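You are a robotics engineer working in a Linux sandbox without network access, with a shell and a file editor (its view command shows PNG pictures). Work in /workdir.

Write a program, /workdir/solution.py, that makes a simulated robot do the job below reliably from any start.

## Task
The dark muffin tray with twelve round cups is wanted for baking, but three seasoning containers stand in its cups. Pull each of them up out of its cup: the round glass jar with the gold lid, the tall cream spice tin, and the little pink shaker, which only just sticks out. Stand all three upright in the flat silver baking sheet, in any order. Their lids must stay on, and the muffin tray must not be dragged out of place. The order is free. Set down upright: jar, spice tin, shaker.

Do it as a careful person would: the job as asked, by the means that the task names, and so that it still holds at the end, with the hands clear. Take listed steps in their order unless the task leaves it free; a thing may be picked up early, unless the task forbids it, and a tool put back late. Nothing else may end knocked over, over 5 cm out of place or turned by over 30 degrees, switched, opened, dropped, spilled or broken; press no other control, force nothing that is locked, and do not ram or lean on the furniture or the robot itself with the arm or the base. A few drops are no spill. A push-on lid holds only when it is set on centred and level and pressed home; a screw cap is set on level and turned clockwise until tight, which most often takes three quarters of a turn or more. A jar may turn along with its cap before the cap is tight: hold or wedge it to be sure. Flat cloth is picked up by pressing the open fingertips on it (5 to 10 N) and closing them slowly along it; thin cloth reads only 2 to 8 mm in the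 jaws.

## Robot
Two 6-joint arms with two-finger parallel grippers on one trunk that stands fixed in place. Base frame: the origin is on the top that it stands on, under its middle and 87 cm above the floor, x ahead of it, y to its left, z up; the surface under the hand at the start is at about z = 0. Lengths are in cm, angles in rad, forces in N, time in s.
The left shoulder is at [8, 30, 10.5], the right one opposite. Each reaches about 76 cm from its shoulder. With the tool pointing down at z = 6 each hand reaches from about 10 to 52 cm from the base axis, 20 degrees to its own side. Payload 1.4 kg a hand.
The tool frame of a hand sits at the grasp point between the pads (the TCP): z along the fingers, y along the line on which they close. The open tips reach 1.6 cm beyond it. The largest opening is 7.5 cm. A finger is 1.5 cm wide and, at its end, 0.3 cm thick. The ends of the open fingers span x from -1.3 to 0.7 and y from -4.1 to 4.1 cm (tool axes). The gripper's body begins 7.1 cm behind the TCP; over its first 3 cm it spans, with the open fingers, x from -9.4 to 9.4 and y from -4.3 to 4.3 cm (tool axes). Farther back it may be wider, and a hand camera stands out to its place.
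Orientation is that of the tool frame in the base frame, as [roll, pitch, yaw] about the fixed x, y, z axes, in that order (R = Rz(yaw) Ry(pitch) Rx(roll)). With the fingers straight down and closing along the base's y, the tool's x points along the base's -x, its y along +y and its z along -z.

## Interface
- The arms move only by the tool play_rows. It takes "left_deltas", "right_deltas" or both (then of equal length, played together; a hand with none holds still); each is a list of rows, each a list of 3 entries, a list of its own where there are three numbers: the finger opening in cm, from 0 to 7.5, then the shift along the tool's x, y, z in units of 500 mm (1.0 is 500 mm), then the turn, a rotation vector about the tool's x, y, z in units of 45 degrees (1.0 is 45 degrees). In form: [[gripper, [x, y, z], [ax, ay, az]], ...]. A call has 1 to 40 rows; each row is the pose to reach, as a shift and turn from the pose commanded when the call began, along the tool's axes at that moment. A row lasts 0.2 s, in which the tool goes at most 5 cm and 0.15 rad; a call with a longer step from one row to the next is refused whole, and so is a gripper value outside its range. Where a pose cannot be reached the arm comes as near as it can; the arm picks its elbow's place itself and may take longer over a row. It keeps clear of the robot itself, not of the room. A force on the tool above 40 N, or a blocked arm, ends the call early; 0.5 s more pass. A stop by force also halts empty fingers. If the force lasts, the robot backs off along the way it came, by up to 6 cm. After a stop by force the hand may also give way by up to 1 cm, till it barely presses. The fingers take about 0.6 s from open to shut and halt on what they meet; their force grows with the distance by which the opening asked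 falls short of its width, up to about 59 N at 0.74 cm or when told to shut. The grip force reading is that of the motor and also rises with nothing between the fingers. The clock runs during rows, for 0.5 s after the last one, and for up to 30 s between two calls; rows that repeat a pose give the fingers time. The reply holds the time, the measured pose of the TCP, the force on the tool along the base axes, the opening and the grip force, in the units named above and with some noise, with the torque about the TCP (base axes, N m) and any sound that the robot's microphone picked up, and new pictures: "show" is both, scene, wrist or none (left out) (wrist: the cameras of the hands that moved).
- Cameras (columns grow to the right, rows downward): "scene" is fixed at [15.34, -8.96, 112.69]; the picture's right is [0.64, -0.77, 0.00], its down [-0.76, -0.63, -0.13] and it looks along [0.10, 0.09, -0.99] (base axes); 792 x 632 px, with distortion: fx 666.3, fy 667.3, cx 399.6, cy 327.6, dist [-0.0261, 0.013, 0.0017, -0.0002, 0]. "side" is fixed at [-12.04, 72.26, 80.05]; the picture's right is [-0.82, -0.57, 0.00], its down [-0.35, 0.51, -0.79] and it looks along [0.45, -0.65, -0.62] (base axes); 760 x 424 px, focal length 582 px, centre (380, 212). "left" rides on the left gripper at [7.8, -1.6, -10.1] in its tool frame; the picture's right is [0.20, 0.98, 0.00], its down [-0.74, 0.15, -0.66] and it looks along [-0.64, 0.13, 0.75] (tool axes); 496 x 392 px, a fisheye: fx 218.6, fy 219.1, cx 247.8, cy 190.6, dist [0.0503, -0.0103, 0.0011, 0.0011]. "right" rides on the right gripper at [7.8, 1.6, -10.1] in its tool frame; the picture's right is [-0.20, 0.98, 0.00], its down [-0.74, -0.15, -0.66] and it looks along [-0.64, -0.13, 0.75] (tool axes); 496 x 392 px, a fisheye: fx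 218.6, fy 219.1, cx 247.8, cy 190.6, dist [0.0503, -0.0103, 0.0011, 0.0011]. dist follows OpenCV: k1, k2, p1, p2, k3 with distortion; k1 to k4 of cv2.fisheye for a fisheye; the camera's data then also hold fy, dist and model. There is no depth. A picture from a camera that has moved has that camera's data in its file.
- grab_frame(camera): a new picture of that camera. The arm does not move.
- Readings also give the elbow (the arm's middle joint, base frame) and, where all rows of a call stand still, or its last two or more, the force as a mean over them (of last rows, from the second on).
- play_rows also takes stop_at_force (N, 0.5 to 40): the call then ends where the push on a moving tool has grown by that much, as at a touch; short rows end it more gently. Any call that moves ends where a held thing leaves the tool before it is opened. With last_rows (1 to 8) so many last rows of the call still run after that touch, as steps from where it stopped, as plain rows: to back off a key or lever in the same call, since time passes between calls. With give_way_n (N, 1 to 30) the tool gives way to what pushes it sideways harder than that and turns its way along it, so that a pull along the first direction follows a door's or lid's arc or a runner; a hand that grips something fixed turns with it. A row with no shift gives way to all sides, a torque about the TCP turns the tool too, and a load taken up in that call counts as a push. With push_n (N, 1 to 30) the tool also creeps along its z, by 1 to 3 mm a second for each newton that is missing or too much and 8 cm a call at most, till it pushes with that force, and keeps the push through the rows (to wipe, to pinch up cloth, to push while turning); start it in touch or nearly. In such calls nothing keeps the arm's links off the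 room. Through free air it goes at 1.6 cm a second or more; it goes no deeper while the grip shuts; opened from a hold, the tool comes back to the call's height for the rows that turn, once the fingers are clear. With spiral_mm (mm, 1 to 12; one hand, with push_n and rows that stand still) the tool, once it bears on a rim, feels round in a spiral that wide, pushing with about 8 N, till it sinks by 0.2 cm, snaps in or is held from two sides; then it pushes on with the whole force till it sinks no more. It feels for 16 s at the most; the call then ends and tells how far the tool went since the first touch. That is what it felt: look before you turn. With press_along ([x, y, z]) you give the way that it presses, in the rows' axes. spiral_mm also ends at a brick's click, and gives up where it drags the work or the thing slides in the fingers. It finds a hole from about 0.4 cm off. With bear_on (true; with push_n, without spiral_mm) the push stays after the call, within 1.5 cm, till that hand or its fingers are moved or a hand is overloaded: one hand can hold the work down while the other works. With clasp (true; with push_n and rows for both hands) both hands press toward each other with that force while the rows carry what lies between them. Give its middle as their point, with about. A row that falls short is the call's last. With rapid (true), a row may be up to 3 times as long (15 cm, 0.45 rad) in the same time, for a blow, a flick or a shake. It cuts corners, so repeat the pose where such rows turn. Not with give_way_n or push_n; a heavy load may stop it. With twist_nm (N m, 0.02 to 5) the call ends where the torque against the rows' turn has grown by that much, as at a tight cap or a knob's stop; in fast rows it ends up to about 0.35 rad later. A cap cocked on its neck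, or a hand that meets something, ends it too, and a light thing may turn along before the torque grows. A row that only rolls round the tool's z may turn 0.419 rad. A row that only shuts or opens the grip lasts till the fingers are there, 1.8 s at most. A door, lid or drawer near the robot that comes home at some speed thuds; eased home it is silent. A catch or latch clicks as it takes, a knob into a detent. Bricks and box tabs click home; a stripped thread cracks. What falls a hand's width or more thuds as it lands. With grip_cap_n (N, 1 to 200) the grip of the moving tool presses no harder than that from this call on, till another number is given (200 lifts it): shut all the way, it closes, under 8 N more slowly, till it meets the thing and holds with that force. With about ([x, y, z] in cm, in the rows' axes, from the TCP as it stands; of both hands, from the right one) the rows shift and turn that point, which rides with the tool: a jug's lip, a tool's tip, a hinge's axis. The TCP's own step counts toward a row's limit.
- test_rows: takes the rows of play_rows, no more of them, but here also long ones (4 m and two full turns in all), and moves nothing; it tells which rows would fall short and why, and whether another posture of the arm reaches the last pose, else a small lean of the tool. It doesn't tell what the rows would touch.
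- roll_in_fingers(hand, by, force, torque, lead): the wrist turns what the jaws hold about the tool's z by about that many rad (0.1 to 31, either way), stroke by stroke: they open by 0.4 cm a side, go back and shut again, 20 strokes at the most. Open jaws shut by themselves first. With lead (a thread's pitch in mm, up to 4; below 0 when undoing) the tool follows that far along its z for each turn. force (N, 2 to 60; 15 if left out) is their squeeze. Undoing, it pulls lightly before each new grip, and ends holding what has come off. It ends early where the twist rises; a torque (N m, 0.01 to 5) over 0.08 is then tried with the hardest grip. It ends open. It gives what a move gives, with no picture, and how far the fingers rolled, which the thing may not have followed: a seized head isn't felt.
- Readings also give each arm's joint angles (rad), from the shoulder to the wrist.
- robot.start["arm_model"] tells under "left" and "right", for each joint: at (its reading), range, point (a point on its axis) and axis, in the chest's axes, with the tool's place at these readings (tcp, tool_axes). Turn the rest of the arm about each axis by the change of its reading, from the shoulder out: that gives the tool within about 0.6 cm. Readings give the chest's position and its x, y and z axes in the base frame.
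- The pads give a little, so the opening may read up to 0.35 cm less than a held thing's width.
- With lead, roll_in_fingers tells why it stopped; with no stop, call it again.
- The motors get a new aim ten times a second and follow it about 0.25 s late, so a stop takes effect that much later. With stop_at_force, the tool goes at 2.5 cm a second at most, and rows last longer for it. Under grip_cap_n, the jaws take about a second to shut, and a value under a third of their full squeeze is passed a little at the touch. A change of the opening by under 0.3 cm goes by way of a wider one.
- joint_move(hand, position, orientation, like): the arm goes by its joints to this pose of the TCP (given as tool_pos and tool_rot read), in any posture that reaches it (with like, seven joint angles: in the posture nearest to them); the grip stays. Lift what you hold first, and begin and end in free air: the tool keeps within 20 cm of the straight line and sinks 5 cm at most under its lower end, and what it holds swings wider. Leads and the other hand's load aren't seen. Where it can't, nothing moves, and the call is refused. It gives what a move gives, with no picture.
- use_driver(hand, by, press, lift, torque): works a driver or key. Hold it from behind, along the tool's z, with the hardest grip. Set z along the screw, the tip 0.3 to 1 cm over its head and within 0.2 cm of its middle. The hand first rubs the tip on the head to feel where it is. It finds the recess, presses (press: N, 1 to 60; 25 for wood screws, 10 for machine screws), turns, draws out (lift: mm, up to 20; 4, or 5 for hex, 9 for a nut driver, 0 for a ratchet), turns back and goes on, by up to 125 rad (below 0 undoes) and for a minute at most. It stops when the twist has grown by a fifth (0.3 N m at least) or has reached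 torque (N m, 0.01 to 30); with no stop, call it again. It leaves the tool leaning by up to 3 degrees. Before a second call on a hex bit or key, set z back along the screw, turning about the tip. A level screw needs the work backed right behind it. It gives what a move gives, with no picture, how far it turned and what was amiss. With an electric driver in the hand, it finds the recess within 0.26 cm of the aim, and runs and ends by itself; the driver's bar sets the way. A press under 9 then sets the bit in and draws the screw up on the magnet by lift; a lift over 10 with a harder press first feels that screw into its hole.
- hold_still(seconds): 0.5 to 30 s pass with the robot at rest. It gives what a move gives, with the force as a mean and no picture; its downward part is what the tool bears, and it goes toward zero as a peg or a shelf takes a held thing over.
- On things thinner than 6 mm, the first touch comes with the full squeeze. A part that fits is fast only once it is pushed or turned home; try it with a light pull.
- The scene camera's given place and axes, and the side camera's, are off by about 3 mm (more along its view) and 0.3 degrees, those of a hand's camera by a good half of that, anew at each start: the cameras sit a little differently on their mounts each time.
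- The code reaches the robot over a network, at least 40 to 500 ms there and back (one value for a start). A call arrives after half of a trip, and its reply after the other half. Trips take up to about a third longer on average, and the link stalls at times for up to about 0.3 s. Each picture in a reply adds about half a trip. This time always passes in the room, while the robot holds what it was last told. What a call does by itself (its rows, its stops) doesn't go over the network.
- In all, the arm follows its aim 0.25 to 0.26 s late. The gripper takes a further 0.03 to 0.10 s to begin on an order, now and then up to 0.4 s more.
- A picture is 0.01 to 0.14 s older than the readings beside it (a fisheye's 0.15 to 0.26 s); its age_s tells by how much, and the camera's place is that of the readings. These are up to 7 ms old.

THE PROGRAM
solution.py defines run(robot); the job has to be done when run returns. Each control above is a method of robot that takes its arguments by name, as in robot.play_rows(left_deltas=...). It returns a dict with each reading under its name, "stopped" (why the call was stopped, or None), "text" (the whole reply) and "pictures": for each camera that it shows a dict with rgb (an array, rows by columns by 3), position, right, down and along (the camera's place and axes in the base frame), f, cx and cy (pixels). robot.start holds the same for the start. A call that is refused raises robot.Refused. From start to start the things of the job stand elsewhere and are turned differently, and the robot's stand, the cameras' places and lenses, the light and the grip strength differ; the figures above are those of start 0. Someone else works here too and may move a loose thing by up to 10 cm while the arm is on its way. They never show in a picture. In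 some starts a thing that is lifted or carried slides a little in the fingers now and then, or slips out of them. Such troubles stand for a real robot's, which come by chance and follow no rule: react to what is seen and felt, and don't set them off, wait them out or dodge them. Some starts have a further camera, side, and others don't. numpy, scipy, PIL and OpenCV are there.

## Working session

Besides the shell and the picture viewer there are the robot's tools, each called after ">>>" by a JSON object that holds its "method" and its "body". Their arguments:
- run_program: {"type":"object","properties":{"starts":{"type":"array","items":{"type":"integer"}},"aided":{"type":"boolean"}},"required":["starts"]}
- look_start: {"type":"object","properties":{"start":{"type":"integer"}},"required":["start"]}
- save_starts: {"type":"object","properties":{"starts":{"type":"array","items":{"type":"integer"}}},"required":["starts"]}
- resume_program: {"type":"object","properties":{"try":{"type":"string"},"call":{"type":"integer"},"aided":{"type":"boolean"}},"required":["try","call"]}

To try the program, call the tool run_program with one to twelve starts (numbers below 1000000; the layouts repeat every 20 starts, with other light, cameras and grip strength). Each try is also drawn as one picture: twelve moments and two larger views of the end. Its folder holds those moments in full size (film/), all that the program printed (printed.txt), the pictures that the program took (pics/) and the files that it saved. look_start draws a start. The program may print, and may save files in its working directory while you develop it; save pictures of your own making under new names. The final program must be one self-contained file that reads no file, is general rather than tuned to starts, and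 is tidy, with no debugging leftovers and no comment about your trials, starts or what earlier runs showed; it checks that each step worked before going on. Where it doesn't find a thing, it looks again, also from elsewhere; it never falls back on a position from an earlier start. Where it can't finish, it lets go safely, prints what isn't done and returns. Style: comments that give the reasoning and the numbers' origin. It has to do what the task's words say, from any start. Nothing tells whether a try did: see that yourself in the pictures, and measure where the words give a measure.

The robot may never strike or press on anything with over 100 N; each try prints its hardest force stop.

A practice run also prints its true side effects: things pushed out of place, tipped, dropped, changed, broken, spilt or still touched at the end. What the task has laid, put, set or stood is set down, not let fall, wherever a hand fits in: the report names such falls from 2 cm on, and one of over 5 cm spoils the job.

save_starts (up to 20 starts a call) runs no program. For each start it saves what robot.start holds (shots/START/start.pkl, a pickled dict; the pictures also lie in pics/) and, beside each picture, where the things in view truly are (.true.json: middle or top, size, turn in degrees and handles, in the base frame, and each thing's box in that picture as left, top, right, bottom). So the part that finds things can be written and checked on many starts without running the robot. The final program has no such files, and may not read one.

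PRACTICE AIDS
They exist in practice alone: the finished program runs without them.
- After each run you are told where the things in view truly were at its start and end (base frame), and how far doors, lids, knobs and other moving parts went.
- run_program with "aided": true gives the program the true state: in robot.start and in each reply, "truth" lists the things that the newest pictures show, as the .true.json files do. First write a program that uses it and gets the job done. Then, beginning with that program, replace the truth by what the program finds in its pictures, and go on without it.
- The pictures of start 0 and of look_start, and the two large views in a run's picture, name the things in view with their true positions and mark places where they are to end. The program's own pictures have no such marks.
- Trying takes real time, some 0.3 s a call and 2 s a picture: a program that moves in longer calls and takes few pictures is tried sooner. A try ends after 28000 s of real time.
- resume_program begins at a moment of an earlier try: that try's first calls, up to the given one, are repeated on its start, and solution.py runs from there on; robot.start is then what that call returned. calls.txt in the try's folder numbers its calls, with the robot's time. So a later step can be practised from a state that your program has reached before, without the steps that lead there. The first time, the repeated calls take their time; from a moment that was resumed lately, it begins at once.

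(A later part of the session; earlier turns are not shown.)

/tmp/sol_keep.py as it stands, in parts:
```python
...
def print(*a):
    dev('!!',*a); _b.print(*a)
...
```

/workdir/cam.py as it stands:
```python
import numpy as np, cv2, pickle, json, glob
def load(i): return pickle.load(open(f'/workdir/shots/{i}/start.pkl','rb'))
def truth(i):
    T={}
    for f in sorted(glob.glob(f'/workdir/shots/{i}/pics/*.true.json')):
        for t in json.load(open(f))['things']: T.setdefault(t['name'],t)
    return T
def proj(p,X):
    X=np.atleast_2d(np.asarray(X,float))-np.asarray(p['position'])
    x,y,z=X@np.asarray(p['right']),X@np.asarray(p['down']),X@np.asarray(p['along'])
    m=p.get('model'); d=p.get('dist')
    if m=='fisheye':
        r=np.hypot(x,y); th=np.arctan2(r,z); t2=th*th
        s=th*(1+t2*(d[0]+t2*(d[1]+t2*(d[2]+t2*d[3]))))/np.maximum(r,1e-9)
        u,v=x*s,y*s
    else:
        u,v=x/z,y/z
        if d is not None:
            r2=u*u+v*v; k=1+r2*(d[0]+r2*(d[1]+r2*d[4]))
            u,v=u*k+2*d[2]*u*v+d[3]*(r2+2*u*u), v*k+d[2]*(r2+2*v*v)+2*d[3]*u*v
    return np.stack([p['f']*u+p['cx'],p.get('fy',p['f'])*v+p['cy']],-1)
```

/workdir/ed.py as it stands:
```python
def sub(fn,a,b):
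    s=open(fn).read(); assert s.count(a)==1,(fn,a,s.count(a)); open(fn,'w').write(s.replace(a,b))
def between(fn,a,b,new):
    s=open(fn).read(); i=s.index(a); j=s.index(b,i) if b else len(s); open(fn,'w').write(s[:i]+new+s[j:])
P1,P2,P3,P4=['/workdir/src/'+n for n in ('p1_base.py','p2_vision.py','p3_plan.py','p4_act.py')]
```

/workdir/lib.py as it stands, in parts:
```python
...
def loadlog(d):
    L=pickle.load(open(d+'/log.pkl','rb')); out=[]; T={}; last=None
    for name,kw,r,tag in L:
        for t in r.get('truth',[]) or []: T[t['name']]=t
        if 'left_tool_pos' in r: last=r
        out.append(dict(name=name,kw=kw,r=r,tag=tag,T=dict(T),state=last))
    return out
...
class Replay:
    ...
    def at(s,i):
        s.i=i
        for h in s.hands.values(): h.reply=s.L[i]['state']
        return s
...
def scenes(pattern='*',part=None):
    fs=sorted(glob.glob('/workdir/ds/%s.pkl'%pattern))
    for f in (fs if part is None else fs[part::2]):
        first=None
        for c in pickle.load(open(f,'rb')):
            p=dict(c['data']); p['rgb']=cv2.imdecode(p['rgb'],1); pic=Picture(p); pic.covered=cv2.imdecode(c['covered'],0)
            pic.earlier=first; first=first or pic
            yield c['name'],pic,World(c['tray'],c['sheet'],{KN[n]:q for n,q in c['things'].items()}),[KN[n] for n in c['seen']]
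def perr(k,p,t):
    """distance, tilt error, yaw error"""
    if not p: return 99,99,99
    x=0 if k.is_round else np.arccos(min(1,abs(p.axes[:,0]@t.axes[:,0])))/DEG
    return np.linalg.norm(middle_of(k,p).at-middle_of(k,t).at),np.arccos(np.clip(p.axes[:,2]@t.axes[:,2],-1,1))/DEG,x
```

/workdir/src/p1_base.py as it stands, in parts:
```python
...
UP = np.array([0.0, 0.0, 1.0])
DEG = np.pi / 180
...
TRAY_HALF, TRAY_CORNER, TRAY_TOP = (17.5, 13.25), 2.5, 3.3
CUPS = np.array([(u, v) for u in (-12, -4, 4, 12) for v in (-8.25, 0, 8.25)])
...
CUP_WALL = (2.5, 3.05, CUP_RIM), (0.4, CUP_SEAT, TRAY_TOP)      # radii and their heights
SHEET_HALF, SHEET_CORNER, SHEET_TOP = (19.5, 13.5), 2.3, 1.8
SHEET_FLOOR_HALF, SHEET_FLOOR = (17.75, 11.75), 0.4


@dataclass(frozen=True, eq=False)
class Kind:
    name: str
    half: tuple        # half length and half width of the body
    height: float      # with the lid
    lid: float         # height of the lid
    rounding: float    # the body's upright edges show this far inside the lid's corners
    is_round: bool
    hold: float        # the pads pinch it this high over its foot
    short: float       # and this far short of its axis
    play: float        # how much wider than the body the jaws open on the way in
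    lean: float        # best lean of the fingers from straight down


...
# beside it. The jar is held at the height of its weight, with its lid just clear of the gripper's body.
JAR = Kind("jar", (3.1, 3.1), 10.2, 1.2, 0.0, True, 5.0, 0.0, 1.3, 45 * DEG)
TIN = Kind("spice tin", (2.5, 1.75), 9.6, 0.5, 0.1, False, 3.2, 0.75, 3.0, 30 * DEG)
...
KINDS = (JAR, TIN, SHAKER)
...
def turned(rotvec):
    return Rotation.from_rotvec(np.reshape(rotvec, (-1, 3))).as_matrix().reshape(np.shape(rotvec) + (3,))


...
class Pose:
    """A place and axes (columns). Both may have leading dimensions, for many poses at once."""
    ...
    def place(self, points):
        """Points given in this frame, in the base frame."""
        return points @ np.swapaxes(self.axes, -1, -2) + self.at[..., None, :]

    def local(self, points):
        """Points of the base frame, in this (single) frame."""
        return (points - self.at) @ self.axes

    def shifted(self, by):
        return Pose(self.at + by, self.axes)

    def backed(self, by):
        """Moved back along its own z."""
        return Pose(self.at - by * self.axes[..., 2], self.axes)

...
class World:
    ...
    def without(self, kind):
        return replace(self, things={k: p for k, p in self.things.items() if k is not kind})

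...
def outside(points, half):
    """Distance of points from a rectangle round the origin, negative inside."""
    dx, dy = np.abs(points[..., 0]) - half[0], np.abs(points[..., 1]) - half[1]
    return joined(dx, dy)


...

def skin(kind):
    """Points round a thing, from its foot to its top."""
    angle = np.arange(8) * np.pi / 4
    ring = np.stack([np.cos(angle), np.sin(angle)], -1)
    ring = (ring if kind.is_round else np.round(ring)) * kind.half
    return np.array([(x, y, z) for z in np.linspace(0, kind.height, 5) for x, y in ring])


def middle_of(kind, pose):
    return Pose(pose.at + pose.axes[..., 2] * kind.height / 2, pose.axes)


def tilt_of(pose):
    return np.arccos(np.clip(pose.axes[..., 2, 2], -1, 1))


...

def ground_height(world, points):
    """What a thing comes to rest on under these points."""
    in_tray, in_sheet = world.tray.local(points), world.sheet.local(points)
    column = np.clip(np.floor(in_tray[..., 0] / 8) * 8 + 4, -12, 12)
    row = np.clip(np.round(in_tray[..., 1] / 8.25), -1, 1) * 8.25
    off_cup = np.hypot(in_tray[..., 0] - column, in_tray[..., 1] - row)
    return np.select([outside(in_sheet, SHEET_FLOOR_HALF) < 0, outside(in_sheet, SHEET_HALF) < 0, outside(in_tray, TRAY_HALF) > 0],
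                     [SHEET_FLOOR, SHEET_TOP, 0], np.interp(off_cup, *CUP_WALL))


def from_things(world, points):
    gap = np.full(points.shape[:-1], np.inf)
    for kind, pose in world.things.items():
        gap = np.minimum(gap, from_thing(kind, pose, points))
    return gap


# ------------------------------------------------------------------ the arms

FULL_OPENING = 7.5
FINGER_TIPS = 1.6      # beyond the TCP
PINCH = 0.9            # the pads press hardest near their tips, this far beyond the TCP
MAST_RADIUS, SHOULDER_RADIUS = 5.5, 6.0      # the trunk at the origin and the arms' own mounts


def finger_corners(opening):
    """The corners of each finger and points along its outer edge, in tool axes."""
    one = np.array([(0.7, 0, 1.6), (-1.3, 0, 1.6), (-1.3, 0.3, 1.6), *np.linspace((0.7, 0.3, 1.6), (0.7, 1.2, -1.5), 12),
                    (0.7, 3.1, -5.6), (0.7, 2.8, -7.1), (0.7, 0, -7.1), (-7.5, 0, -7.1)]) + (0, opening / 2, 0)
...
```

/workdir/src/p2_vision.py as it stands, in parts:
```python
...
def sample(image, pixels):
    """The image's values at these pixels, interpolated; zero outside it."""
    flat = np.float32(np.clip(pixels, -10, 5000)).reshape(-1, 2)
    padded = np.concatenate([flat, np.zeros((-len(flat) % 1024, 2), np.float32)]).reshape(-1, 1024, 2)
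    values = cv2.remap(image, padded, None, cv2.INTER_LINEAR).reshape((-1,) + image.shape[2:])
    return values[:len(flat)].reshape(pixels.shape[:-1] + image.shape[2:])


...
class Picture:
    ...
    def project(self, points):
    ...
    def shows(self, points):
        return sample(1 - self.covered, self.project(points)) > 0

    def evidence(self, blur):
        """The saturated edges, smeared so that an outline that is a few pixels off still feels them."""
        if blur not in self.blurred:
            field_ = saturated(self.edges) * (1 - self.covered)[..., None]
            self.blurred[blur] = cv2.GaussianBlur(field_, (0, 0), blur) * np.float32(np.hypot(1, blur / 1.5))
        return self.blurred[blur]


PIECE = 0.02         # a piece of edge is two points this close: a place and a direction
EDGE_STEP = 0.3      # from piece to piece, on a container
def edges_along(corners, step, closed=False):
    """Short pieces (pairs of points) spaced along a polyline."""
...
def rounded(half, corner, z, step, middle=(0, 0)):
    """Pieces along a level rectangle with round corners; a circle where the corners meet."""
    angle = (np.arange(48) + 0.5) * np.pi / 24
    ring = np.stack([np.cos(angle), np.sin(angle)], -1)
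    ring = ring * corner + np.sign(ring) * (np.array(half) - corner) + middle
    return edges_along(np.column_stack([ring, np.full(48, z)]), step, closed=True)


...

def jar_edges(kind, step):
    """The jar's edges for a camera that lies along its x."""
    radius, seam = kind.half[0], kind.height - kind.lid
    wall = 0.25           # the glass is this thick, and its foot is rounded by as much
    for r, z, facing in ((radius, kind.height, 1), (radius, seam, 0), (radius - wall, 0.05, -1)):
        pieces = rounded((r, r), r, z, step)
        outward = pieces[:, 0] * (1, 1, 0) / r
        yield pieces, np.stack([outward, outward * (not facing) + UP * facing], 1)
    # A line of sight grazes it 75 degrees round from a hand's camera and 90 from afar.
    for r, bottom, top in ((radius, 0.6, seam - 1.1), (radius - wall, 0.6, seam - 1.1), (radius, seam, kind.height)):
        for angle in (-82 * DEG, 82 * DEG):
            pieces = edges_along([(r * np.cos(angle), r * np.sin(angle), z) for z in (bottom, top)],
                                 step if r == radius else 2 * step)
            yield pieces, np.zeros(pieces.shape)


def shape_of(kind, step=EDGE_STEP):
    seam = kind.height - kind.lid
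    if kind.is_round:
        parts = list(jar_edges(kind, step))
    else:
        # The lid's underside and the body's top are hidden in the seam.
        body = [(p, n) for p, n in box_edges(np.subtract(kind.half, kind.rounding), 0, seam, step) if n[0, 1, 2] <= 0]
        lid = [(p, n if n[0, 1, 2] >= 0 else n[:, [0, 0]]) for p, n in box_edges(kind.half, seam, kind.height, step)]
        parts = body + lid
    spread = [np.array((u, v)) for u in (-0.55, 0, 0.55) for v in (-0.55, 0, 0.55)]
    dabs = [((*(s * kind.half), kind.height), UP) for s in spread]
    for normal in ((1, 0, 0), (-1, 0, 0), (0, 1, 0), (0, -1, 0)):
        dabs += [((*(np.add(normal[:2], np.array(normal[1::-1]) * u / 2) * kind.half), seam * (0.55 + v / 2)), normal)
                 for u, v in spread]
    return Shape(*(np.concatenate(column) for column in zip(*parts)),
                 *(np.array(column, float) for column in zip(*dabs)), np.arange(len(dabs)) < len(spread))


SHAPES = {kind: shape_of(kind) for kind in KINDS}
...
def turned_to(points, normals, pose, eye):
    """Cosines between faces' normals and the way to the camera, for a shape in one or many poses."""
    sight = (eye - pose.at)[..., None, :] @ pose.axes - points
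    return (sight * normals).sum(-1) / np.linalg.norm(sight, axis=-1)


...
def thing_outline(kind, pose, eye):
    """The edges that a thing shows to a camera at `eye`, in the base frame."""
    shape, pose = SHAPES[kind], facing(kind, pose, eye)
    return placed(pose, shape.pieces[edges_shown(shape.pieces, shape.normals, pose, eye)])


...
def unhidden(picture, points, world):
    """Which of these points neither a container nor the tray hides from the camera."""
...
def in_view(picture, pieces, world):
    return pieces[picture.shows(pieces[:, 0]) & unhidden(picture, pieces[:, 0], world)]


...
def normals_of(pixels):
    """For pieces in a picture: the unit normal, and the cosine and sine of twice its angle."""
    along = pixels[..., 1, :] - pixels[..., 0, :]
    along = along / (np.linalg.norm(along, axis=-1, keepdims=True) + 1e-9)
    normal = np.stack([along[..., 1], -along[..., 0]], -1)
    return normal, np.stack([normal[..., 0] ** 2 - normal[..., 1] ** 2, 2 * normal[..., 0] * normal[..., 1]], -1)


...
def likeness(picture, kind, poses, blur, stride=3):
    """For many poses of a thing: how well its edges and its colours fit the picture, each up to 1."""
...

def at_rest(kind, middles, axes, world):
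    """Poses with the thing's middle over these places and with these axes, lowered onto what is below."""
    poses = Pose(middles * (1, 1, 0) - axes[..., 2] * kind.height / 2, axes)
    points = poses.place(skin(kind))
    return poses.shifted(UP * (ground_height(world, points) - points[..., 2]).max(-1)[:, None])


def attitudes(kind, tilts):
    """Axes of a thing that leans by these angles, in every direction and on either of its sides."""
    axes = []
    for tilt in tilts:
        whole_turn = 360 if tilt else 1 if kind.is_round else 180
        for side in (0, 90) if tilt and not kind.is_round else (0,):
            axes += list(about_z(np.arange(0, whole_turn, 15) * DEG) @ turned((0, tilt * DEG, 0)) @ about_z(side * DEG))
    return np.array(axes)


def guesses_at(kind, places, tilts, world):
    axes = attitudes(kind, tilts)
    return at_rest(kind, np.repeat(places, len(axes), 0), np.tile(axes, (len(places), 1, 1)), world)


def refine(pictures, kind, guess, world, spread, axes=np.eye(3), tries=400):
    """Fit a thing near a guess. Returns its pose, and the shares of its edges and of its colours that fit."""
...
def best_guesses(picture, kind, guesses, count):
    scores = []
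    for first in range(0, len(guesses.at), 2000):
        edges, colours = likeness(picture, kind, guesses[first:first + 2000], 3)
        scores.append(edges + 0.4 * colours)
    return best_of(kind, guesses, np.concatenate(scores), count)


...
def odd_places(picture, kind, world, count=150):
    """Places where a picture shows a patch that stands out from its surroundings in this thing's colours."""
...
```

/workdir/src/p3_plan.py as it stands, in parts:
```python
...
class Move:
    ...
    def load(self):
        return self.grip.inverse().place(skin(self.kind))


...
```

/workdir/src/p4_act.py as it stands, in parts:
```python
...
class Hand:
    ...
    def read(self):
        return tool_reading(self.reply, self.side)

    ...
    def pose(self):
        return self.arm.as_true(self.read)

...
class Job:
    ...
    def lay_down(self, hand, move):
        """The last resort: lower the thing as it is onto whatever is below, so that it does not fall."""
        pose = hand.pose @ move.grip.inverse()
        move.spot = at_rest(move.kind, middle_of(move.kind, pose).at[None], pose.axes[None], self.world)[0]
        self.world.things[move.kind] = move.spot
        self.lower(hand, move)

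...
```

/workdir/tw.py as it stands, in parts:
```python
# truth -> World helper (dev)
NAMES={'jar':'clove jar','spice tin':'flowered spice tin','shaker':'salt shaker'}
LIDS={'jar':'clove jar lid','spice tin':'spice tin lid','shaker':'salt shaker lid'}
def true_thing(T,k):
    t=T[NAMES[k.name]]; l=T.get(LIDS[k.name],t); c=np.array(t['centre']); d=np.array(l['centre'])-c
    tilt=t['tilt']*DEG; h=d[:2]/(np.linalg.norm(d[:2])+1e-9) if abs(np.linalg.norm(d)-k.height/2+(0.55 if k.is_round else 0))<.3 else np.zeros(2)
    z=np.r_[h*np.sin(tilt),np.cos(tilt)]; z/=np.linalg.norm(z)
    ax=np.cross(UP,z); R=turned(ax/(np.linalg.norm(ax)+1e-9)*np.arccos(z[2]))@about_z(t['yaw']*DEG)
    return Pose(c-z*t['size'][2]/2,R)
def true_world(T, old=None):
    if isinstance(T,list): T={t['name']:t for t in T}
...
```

```bash
cd /workdir && cat > /tmp/e.py <<'EOF'
exec(open('/workdir/ed.py').read())
sub(P1,'JAR = Kind("jar", (3.1, 3.1), 10.2, 1.2, 0.0, True','JAR = Kind("jar", (3.1, 3.1), 10.2, 1.2, 0.1, True')
sub(P1,"    rounding: float    # the body's upright edges show this far inside the lid's corners\n","    rounding: float    # rounded edges show this far inside the box or the cylinder\n")
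sub(P1,'''def skin(kind):
    """Points round a thing, from its foot to its top."""''','''def skin(kind, rings=5):
    """Rings of eight points round a thing, from its foot to its top."""''')
sub(P1,'np.linspace(0, kind.height, 5) for x, y','np.linspace(0, kind.height, rings) for x, y')
sub(P1,'''SHEET_FLOOR_HALF, SHEET_FLOOR = (17.75, 11.75), 0.4
''','''SHEET_FLOOR_HALF, SHEET_FLOOR = (17.75, 11.75), 0.4
SHEET_WALL = (-1.75, -1.4, -0.6), (SHEET_FLOOR, 0.7, SHEET_TOP)      # distances from its outer edge and their heights
''')
between(P1,'def ground_height(','def from_things(','''def ground_height(world, points):
    """What a thing comes to rest on under these points."""
    in_tray, off_sheet = world.tray.local(points), outside(world.sheet.local(points), SHEET_HALF)
    column = np.clip(np.floor(in_tray[..., 0] / 8) * 8 + 4, -12, 12)
    row = np.clip(np.round(in_tray[..., 1] / 8.25), -1, 1) * 8.25
    off_cup = np.hypot(in_tray[..., 0] - column, in_tray[..., 1] - row)
    return np.select([off_sheet < 0, outside(in_tray, TRAY_HALF) < 0], [np.interp(off_sheet, *SHEET_WALL), np.interp(off_cup, *CUP_WALL)])


def let_down(kind, middles, world):
    """Poses of a thing, given those of its middle, moved straight down or up till it touches the ground."""
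    poses = middles.backed(kind.height / 2)
    points = poses.place(skin(kind, 11))
    return poses.shifted(UP * (ground_height(world, points) - points[..., 2]).max(-1)[..., None])


def settled(kind, poses, world):
    """Many poses, each let down and tipped step by step to where its middle lies lowest: where it would rest."""
    middles, rows = middle_of(kind, poses), np.arange(len(poses.at))
    for step in np.array([16, 16, 16, 8, 8, 4, 2, 1]) * DEG:
        level = np.swapaxes(middles.axes, 1, 2) * (1, 1, 0)      # it tips about those of its axes that lie level
        tips = turned(step * np.concatenate([0 * level[:, :1], level, -level], 1))
        trials = middle_of(kind, let_down(kind, Pose(middles.at[:, None], tips @ middles.axes[:, None]), world))
        middles = trials[rows, (trials.at[..., 2] + 0.01 * (np.arange(7) > 0)).argmin(1)]
    return middles.backed(kind.height / 2)


''')
between(P2,'def jar_edges(','def shape_of(','''def jar_edges(kind, step):
    """The jar's edges for a camera that lies along its x."""
    outer, lid, seam = kind.half[0], kind.half[0] - kind.rounding, kind.height - kind.lid
    inner = outer - 0.2           # the glass is this thick, and its foot is rounded by as much
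    for r, z, facing in ((lid, kind.height - 0.05, 1), (lid, seam, 0), (inner, 0.15, -1)):
        pieces = rounded((r, r), r, z, step)
        outward = pieces[:, 0] * (1, 1, 0) / r
        yield pieces, np.stack([outward, outward * (not facing) + UP * facing], 1)
    # A line of sight grazes it 75 degrees round from a hand's camera and 90 from afar.
    for r, bottom, top in ((outer, 0.6, seam - 1.1), (inner, 0.6, seam - 1.1), (lid, seam, kind.height)):
        for angle in (-80 * DEG, 80 * DEG):
            pieces = edges_along([(r * np.cos(angle), r * np.sin(angle), z) for z in (bottom, top)],
                                 2 * step if r == inner else step)
            yield pieces, np.zeros(pieces.shape)


''')
between(P2,'def at_rest(','def attitudes(','')
sub(P2,"    return at_rest(kind, np.repeat(places, len(axes), 0), np.tile(axes, (len(places), 1, 1)), world)","    return let_down(kind, Pose(np.repeat(places, len(axes), 0), np.tile(axes, (len(places), 1, 1))), world)")
sub(P4,"at_rest(move.kind, middle_of(move.kind, pose).at[None], pose.axes[None], self.world)[0]","let_down(move.kind, middle_of(move.kind, pose), self.world)")
EOF
python3 /tmp/e.py; cat > t_set.py <<'EOF'
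from lib import *
np.set_printoptions(suppress=True,linewidth=200,precision=2)
for n,pic,w,seen in scenes():
    for k in KINDS:
        t=w.things[k]
        if tilt_of(t)>5*DEG or n.endswith('start100:3'):
            p=settled(k,t[None],w)[0]; print(n,k.name,k in seen,'tilt %d -> %d'%(tilt_of(t)/DEG,tilt_of(p)/DEG),np.round(perr(k,p,t),1),np.round(middle_of(k,t).at,1))
EOF
python3 t_set.py; python3 - <<'EOF'
from lib import *
L=loadlog('runs/016_start110'); print(L[23]['T']['flowered spice tin'],L[23]['T']['spice tin lid']); print(L[-1]['T']['flowered spice tin'])
EOF
```

```text
004_start4:55 spice tin True tilt 75 -> 74 [0.2 1.  1.3] [ 40.6 -18.6   5.8]
004_start4:86 spice tin True tilt 75 -> 74 [0.2 1.  1.3] [ 40.6 -18.6   5.8]
007_start2:90 jar True tilt 89 -> 89 [0.1 0.  0. ] [40.5 14.4  6.3]
007_start4:97 spice tin True tilt 66 -> 65 [0.1 3.9 8.1] [ 44.4 -19.7   5.6]
011_start4:22 spice tin True tilt 88 -> 89 [ 0.7  1.  19.7] [ 40.2 -19.    5.8]
011_start4:176 spice tin True tilt 88 -> 90 [ 0.7  1.1 18.7] [ 40.1 -19.    5.8]
011_start4:346 spice tin True tilt 88 -> 90 [ 0.7  1.1 18.7] [ 40.1 -19.    5.8]
016_start100:3 jar True tilt 2 -> 41 [ 1.1 39.   0. ] [ 22.6 -13.5   8.1]
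016_start100:3 spice tin True tilt 0 -> 48 [ 1.3 49.  49. ] [ 39.1 -21.5   7.7]
016_start100:3 shaker True tilt 0 -> 0 [0. 0. 0.] [30.8 -5.5  2.7]
016_start108:30 jar True tilt 72 -> 76 [0.2 6.1 0. ] [34.6 15.8  4.3]
016_start108:81 jar True tilt 89 -> 89 [0.2 0.  0. ] [37.2 32.8  3.5]
016_start108:108 jar True tilt 89 -> 89 [0.2 0.  0. ] [37.2 32.8  3.5]
016_start110:23 spice tin True tilt 88 -> 88 [0.1 0.3 0.6] [38.   1.6  5.1]
016_start110:48 spice tin True tilt 88 -> 88 [0.1 0.3 0.6] [38.   1.6  5.1]
016_start110:79 spice tin True tilt 88 -> 88 [0.1 0.3 0.6] [38.   1.6  5.1]
016_start110:91 jar True tilt 89 -> 89 [0.2 0.  0. ] [43.9 44.9  3.5]
016_start110:91 spice tin True tilt 88 -> 88 [0.1 0.3 0.6] [38.   1.6  5.1]
016_start110:119 spice tin True tilt 88 -> 88 [0.1 0.3 0.6] [38.   1.6  5.1]
016_start110:131 spice tin True tilt 88 -> 88 [0.1 0.3 0.6] [38.   1.6  5.1]
016_start110:143 spice tin True tilt 88 -> 88 [0.1 0.3 0.6] [38.   1.6  5.1]
016_start110:167 spice tin True tilt 89 -> 89 [0. 0. 1.] [23.8 21.1  5. ]
{'name': 'flowered spice tin', 'centre': [37.5, 1.2, 5.1], 'size': [5.0, 3.5, 9.1], 'yaw': 156.0, 'tilt': 89, 'foot_top_z': [3.2, 6.9]} {'name': 'spice tin lid', 'centre': [35.6, -3.2, 5.1], 'size': [5.2, 3.7, 0.5], 'yaw': 156.0, 'tilt': 89, 'foot_top_z': [3.3, 7.0]}
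{'name': 'flowered spice tin', 'centre': [23.3, 20.3, 5.0], 'size': [5.0, 3.5, 9.1], 'yaw': 44.0, 'tilt': 90, 'foot_top_z': [3.3, 6.8]}
```

```bash
cd /workdir && cat > /tmp/e.py <<'EOF'
exec(open('/workdir/ed.py').read())
between(P1,'def settled(','def from_things(','''def settled(kind, poses, world):
    """Many poses, each let down and tipped step by step to where its middle lies lowest: where it would rest.

    What has an end in a cup is only let down, as it may be wedged there at any angle.
    """
    middles, rows = middle_of(kind, poses), np.arange(len(poses.at))
    points = let_down(kind, middles, world).place(skin(kind))
    loose = ~((points[..., 2] < TRAY_TOP - 0.05) & (outside(world.tray.local(points), TRAY_HALF) < 0)).any(1)
    for step in np.array([16, 16, 16, 8, 8, 4, 2, 1]) * DEG:
        level = np.swapaxes(middles.axes, 1, 2) * (1, 1, 0)      # it tips about those of its axes that lie level
        tips = turned(step * loose[:, None, None] * np.concatenate([0 * level[:, :1], level, -level], 1))
        trials = middle_of(kind, let_down(kind, Pose(middles.at[:, None], tips @ middles.axes[:, None]), world))
        middles = trials[rows, (trials.at[..., 2] + 0.01 * (np.arange(7) > 0)).argmin(1)]
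    return middles.backed(kind.height / 2)


''')
EOF
python3 /tmp/e.py; cat > t_feat.py <<'EOF'
from lib import *
def feats(pic,k,p,w):
    pieces=in_view(pic,thing_outline(k,p,pic.pose.at),w.without(k))
    if not len(pieces): return None
    px=pic.project(pieces); ln=np.linalg.norm(px[:,1]-px[:,0],axis=-1)*EDGE_STEP/PIECE
    out={'len':ln.sum()}
    for b in (0.5,0.8,1.2): out['a%.1f'%b]=(ln*(sample(pic.evidence(b),px[:,0])*normals_of(px)[1]).sum(-1)).sum()
    sh=SHAPES[k]; f=facing(k,p,pic.pose.at); dabs=f.place(sh.dabs); wt=np.maximum(turned_to(sh.dabs,sh.dab_normals,f,pic.pose.at)-.25,0)*pic.shows(dabs)*unhidden(pic,dabs,w.without(k))
    out['tint']=sample(pic.tint,pic.project(dabs)); out['wt']=wt
    out['chg']=(sample(pic.changed,pic.project(dabs))*wt).sum()/(wt.sum()+1e-6) if pic.earlier else np.nan
    return out
def cands(pic,k,w):
    up=(0.3,0.3,0.05,0.02,0.02,0.12); aw=(0.5,0.5,0.3,0.08,0.08,0.12); t=w.things[k]; w=w.without(k)
    yield 'true',t,up
    cups=guesses_at(k,w.tray.place(np.column_stack([CUPS,np.zeros(12)])),(0,),w)
    for g in best_guesses(pic,k,cups,3): yield 'cup',g,up
    places=odd_places(pic,k,w,100)
    for g in best_guesses(pic,k,guesses_at(k,places,(0,),w),3): yield 'up',g,up
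    G=guesses_at(k,places,(90,70,45),w); sc=np.concatenate([e+.4*c for e,c in (likeness(pic,k,G[i:i+2000],3) for i in range(0,len(G.at),2000))])
    for g in best_guesses(pic,k,settled(k,G[np.argsort(-sc)[:300]],w),6): yield 'any',g,aw
out=[]; t0=time.time()
for j,(n,pic,w,seen) in enumerate(scenes(sys.argv[2] if len(sys.argv)>2 else '*',int(sys.argv[1]))):
    for k in seen:
        if tilt_of(w.things[k])<5*DEG and (j%3): continue
        for src,g,sp in cands(pic,k,w):
            p,s,c=refine([pic],k,g,w,sp,tries=300)
            if src=='any': p,s,c=refine([pic],k,settled(k,p[None],w)[0],w,(0.3,0.3,0.08,0.02,0.02,0.04),tries=100)
            f=feats(pic,k,p,w)
            if f: out.append(dict(n=n,k=k.name,src=src,s=s,c=c,err=perr(k,p,w.things[k]),tilt=tilt_of(w.things[k])/DEG,ptilt=tilt_of(p)/DEG,apart=from_things(w.without(k),middle_of(k,p).at),**f))
    pickle.dump(out,open('/tmp/f%s.pkl'%sys.argv[1],'wb'))
    if time.time()-t0>1500: break
print(j,time.time()-t0)
EOF
export OMP_NUM_THREADS=1 OPENBLAS_NUM_THREADS=1; (python3 t_feat.py 0 > /tmp/g1 2>&1 & python3 t_feat.py 1 > /tmp/g2 2>&1; wait); cat /tmp/g1 /tmp/g2
```

```text
99 199.05855917930603
83 152.0033175945282
```

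```bash
cd /workdir && cat > t_fa.py <<'EOF'
import pickle,numpy as np,collections
F=pickle.load(open('/tmp/f0.pkl','rb'))+pickle.load(open('/tmp/f1.pkl','rb'))
ok=lambda f:f['err'][0]<1.0 and f['err'][1]<12 and f['err'][2]<25
G=collections.defaultdict(list)
for f in F: G[f['n'],f['k']].append(f)
def table(score,name):
    print('--',name)
    for k in ('jar','spice tin','shaker'):
        T=[];W=[];bad=[];miss=[]
        for (n,kk),fs in G.items():
            if kk!=k: continue
            fs=[f for f in fs if f['apart']>0]
            t=max([score(f) for f in fs if ok(f)],default=-99); w=max([(score(f),i) for i,f in enumerate(fs) if not ok(f)],default=(-99,0))
            far=max([score(f) for f in fs if f['err'][0]>6],default=-99)
            T.append(t);W.append(far)
            if w[0]>t: f=fs[w[1]]; bad.append('%s(%s e%.1f/%d/%d %.2f>%.2f)'%(n,f['src'],*f['err'],w[0],t))
            if not any(ok(f) for f in fs if f['src']!='true'): miss.append(n)
        print(k,len(T),'true min/5/50',np.round(np.percentile(T,(0,5,50)),2),'far 50/95/max',np.round(np.percentile(W,(50,95,100)),2),'wrong',len(bad),bad[:5])
        if name=='s': print('   missed',miss)
if __name__=='__main__':
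    table(lambda f:f['s']+.4*f['c'],'s')
    table(lambda f:f['a0.8']/f['len']+.4*f['c'],'a')
    table(lambda f:f['a0.8']-.35*f['len'],'E')
    table(lambda f:f['a0.8']+(.3*f['c']-.55)*f['len'],'Ec')
    table(lambda f:f['a0.5']+(.3*f['c']-.55)*f['len'],'Ec.5')
EOF
python3 t_fa.py
```

```text
-- s
jar 65 true min/5/50 [0.79 0.87 1.11] far 50/95/max [0.82 0.99 1.04] wrong 3 ['011_start4:346(cup e29.1/2/0 0.81>0.79)', '016_start110:119(cup e53.9/1/0 0.99>0.96)', '016_start110:167(cup e69.8/1/0 0.98>0.94)']
   missed ['016_start108:30', '016_start110:91']
spice tin 71 true min/5/50 [0.52 0.89 1.18] far 50/95/max [0.57 0.88 0.98] wrong 12 ['004_start3:3(cup e0.9/0/88 1.16>1.05)', '011_start4:22(any e0.0/1/71 1.13>0.87)', '011_start4:176(any e0.1/1/72 1.13>0.89)', '011_start4:346(any e0.1/1/72 1.13>0.89)', '016_start110:23(any e0.7/16/9 1.19>1.01)']
   missed ['005_start4:172', '011_start4:22', '011_start4:176', '011_start4:346', '016_start102:37', '016_start108:108', '016_start110:23', '016_start110:48', '016_start110:79', '016_start110:91', '016_start110:131', '007_start19:110', '016_start107:73']
shaker 62 true min/5/50 [0.71 1.06 1.18] far 50/95/max [0.65 1.04 1.31] wrong 12 ['005_start4:172(any e1.0/141/38 0.81>0.71)', '011_start64:397(up e2.0/0/1 1.26>1.22)', '016_start104:3(up e1.4/0/0 1.27>1.21)', '016_start104:74(up e1.4/0/1 1.26>1.24)', '016_start106:40(up e1.9/0/0 1.24>1.22)']
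   missed ['004_start9:96', '007_start18:30', '007_start17:29', '007_start19:110']
-- a
jar 65 true min/5/50 [0.87 1.02 1.23] far 50/95/max [0.99 1.07 1.11] wrong 3 ['007_start2:90(cup e14.3/90/0 1.07>1.07)', '016_start110:91(cup e52.8/90/0 1.02>0.98)', '016_start110:167(cup e69.8/1/0 1.02>0.87)']
spice tin 71 true min/5/50 [0.54 0.94 1.18] far 50/95/max [0.47 0.81 0.88] wrong 4 ['011_start4:22(any e0.0/1/71 1.16>0.94)', '011_start4:176(any e0.1/1/72 1.15>0.94)', '011_start4:346(any e0.1/1/72 1.15>0.93)', '007_start19:110(any e4.1/83/81 0.69>0.54)']
shaker 62 true min/5/50 [0.77 0.91 1.23] far 50/95/max [0.57 1.32 1.42] wrong 7 ['003_start0:3(cup e18.0/0/89 1.42>1.30)', '005_start4:172(any e1.2/67/67 0.93>0.77)', '007_start18:30(cup e40.9/0/70 1.28>1.17)', '007_start17:29(cup e37.2/0/28 1.35>0.93)', '007_start4:55(cup e37.8/0/7 1.07>0.96)']
-- E
jar 65 true min/5/50 [ 53.7   76.69 142.03] far 50/95/max [103.94 143.32 169.45] wrong 13 ['003_start0:3(cup e10.4/4/0 103.34>91.22)', '004_start3:96(cup e28.7/1/0 128.13>110.89)', '007_start16:60(cup e33.5/0/0 87.89>82.39)', '016_start108:30(up e17.9/74/0 144.34>133.03)', '016_start108:81(up e33.3/91/0 145.94>123.22)']
spice tin 71 true min/5/50 [-14.42  61.24 118.05] far 50/95/max [-5.89 29.72 46.99] wrong 5 ['005_start4:172(up e17.6/1/3 24.13>5.72)', '011_start4:22(any e0.0/1/71 154.37>126.36)', '011_start4:176(any e0.1/1/72 150.78>122.26)', '011_start4:346(any e0.1/1/72 150.77>120.00)', '007_start19:110(any e4.1/83/81 37.06>-14.42)']
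shaker 62 true min/5/50 [22.19 27.86 72.58] far 50/95/max [-10.93  19.99  26.05] wrong 14 ['004_start10:65(up e2.7/0/0 81.81>81.21)', '004_start3:3(up e1.6/0/1 109.00>108.01)', '007_start2:3(up e1.5/0/0 93.66>93.50)', '009_start24:3(up e2.4/0/0 103.03>102.77)', '011_start24:218(up e2.4/0/0 102.35>100.35)']
-- Ec
jar 65 true min/5/50 [ 63.78  94.51 158.3 ] far 50/95/max [ 72.2   96.61 114.16] wrong 0 []
spice tin 71 true min/5/50 [-18.38  79.38 151.96] far 50/95/max [-26.35  48.18  79.48] wrong 4 ['011_start4:22(any e0.0/1/71 192.08>134.19)', '011_start4:176(any e0.1/1/72 188.49>131.34)', '011_start4:346(any e0.1/1/72 188.48>129.10)', '007_start19:110(any e4.1/83/81 30.76>-18.38)']
shaker 62 true min/5/50 [34.5  40.23 86.78] far 50/95/max [-6.5  17.78 40.32] wrong 17 ['004_start10:65(up e2.7/0/0 98.09>97.12)', '004_start3:3(up e1.6/0/1 128.64>127.34)', '005_start4:172(any e1.2/67/67 57.45>35.80)', '007_start2:3(up e1.5/0/0 110.15>109.86)', '009_start24:3(up e2.4/0/0 122.08>121.39)']
-- Ec.5
jar 65 true min/5/50 [ 61.24  92.05 146.82] far 50/95/max [ 64.52  84.72 100.31] wrong 0 []
spice tin 71 true min/5/50 [-23.12  78.79 145.48] far 50/95/max [-27.64  43.27  76.01] wrong 4 ['011_start4:22(any e0.0/1/71 172.01>120.82)', '011_start4:176(any e0.1/1/72 168.14>117.98)', '011_start4:346(any e0.1/1/72 168.53>115.12)', '007_start19:110(any e4.1/83/81 29.29>-23.12)']
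shaker 62 true min/5/50 [28.62 39.62 82.19] far 50/95/max [-7.51 13.65 40.36] wrong 18 ['004_start10:65(up e2.7/0/0 92.95>91.99)', '004_start3:3(up e1.6/0/1 120.55>119.13)', '005_start4:172(any e1.2/67/67 52.86>28.62)', '007_start2:3(up e1.5/0/0 103.22>102.66)', '009_start24:3(up e2.4/0/0 115.33>114.41)']
```

```bash
cd /workdir && cat > t_col2.py <<'EOF'
from t_fa import *
import cv2
ims=[]
for k,lid in (('jar',1),('jar',0),('spice tin',1),('spice tin',0),('shaker',1),('shaker',0)):
    im=np.full((400,800,3),255,np.uint8)
    for v in np.arange(-.4,1.3,.2):
        cv2.line(im,(0,int(330-250*v)),(800,int(330-250*v)),(220,220,220) if abs(v)>.01 else (0,0,0))
        if v<1: cv2.line(im,(int(130+300*v),0),(int(130+300*v),400),(220,220,220) if abs(v)>.01 else (0,0,0))
    for v in np.arange(-3,.6,.5): cv2.line(im,(int(740+100*v),0),(int(740+100*v),400),(220,220,220) if abs(v)>.01 else (0,0,0))
    for want,col in ((0,(255,120,0)),(1,(0,0,255))):
        for f in F:
            if f['k']!=k or (want and (f['src']!='true' or not ok(f))) or (not want and f['err'][0]<6): continue
            m=(f['wt']>0.1)&((np.arange(len(f['wt']))<9)==bool(lid))
            for l,r,y in f['tint'][m][::1 if want else 3]:
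                cv2.circle(im,(int(130+300*r),int(330-250*y)),1,col,-1); cv2.circle(im,(int(740+100*l),int(330-250*y)),1,col,-1)
    cv2.putText(im,'%s lid=%d  x: red | light, y: yellow'%(k,lid),(5,15),0,.5,(0,0,0)); ims.append(im)
cv2.imwrite('v/a.png',np.vstack([np.hstack(ims[i:i+2]) for i in (0,2,4)]))
EOF
python3 t_col2.py
```

```text
(no output)
```

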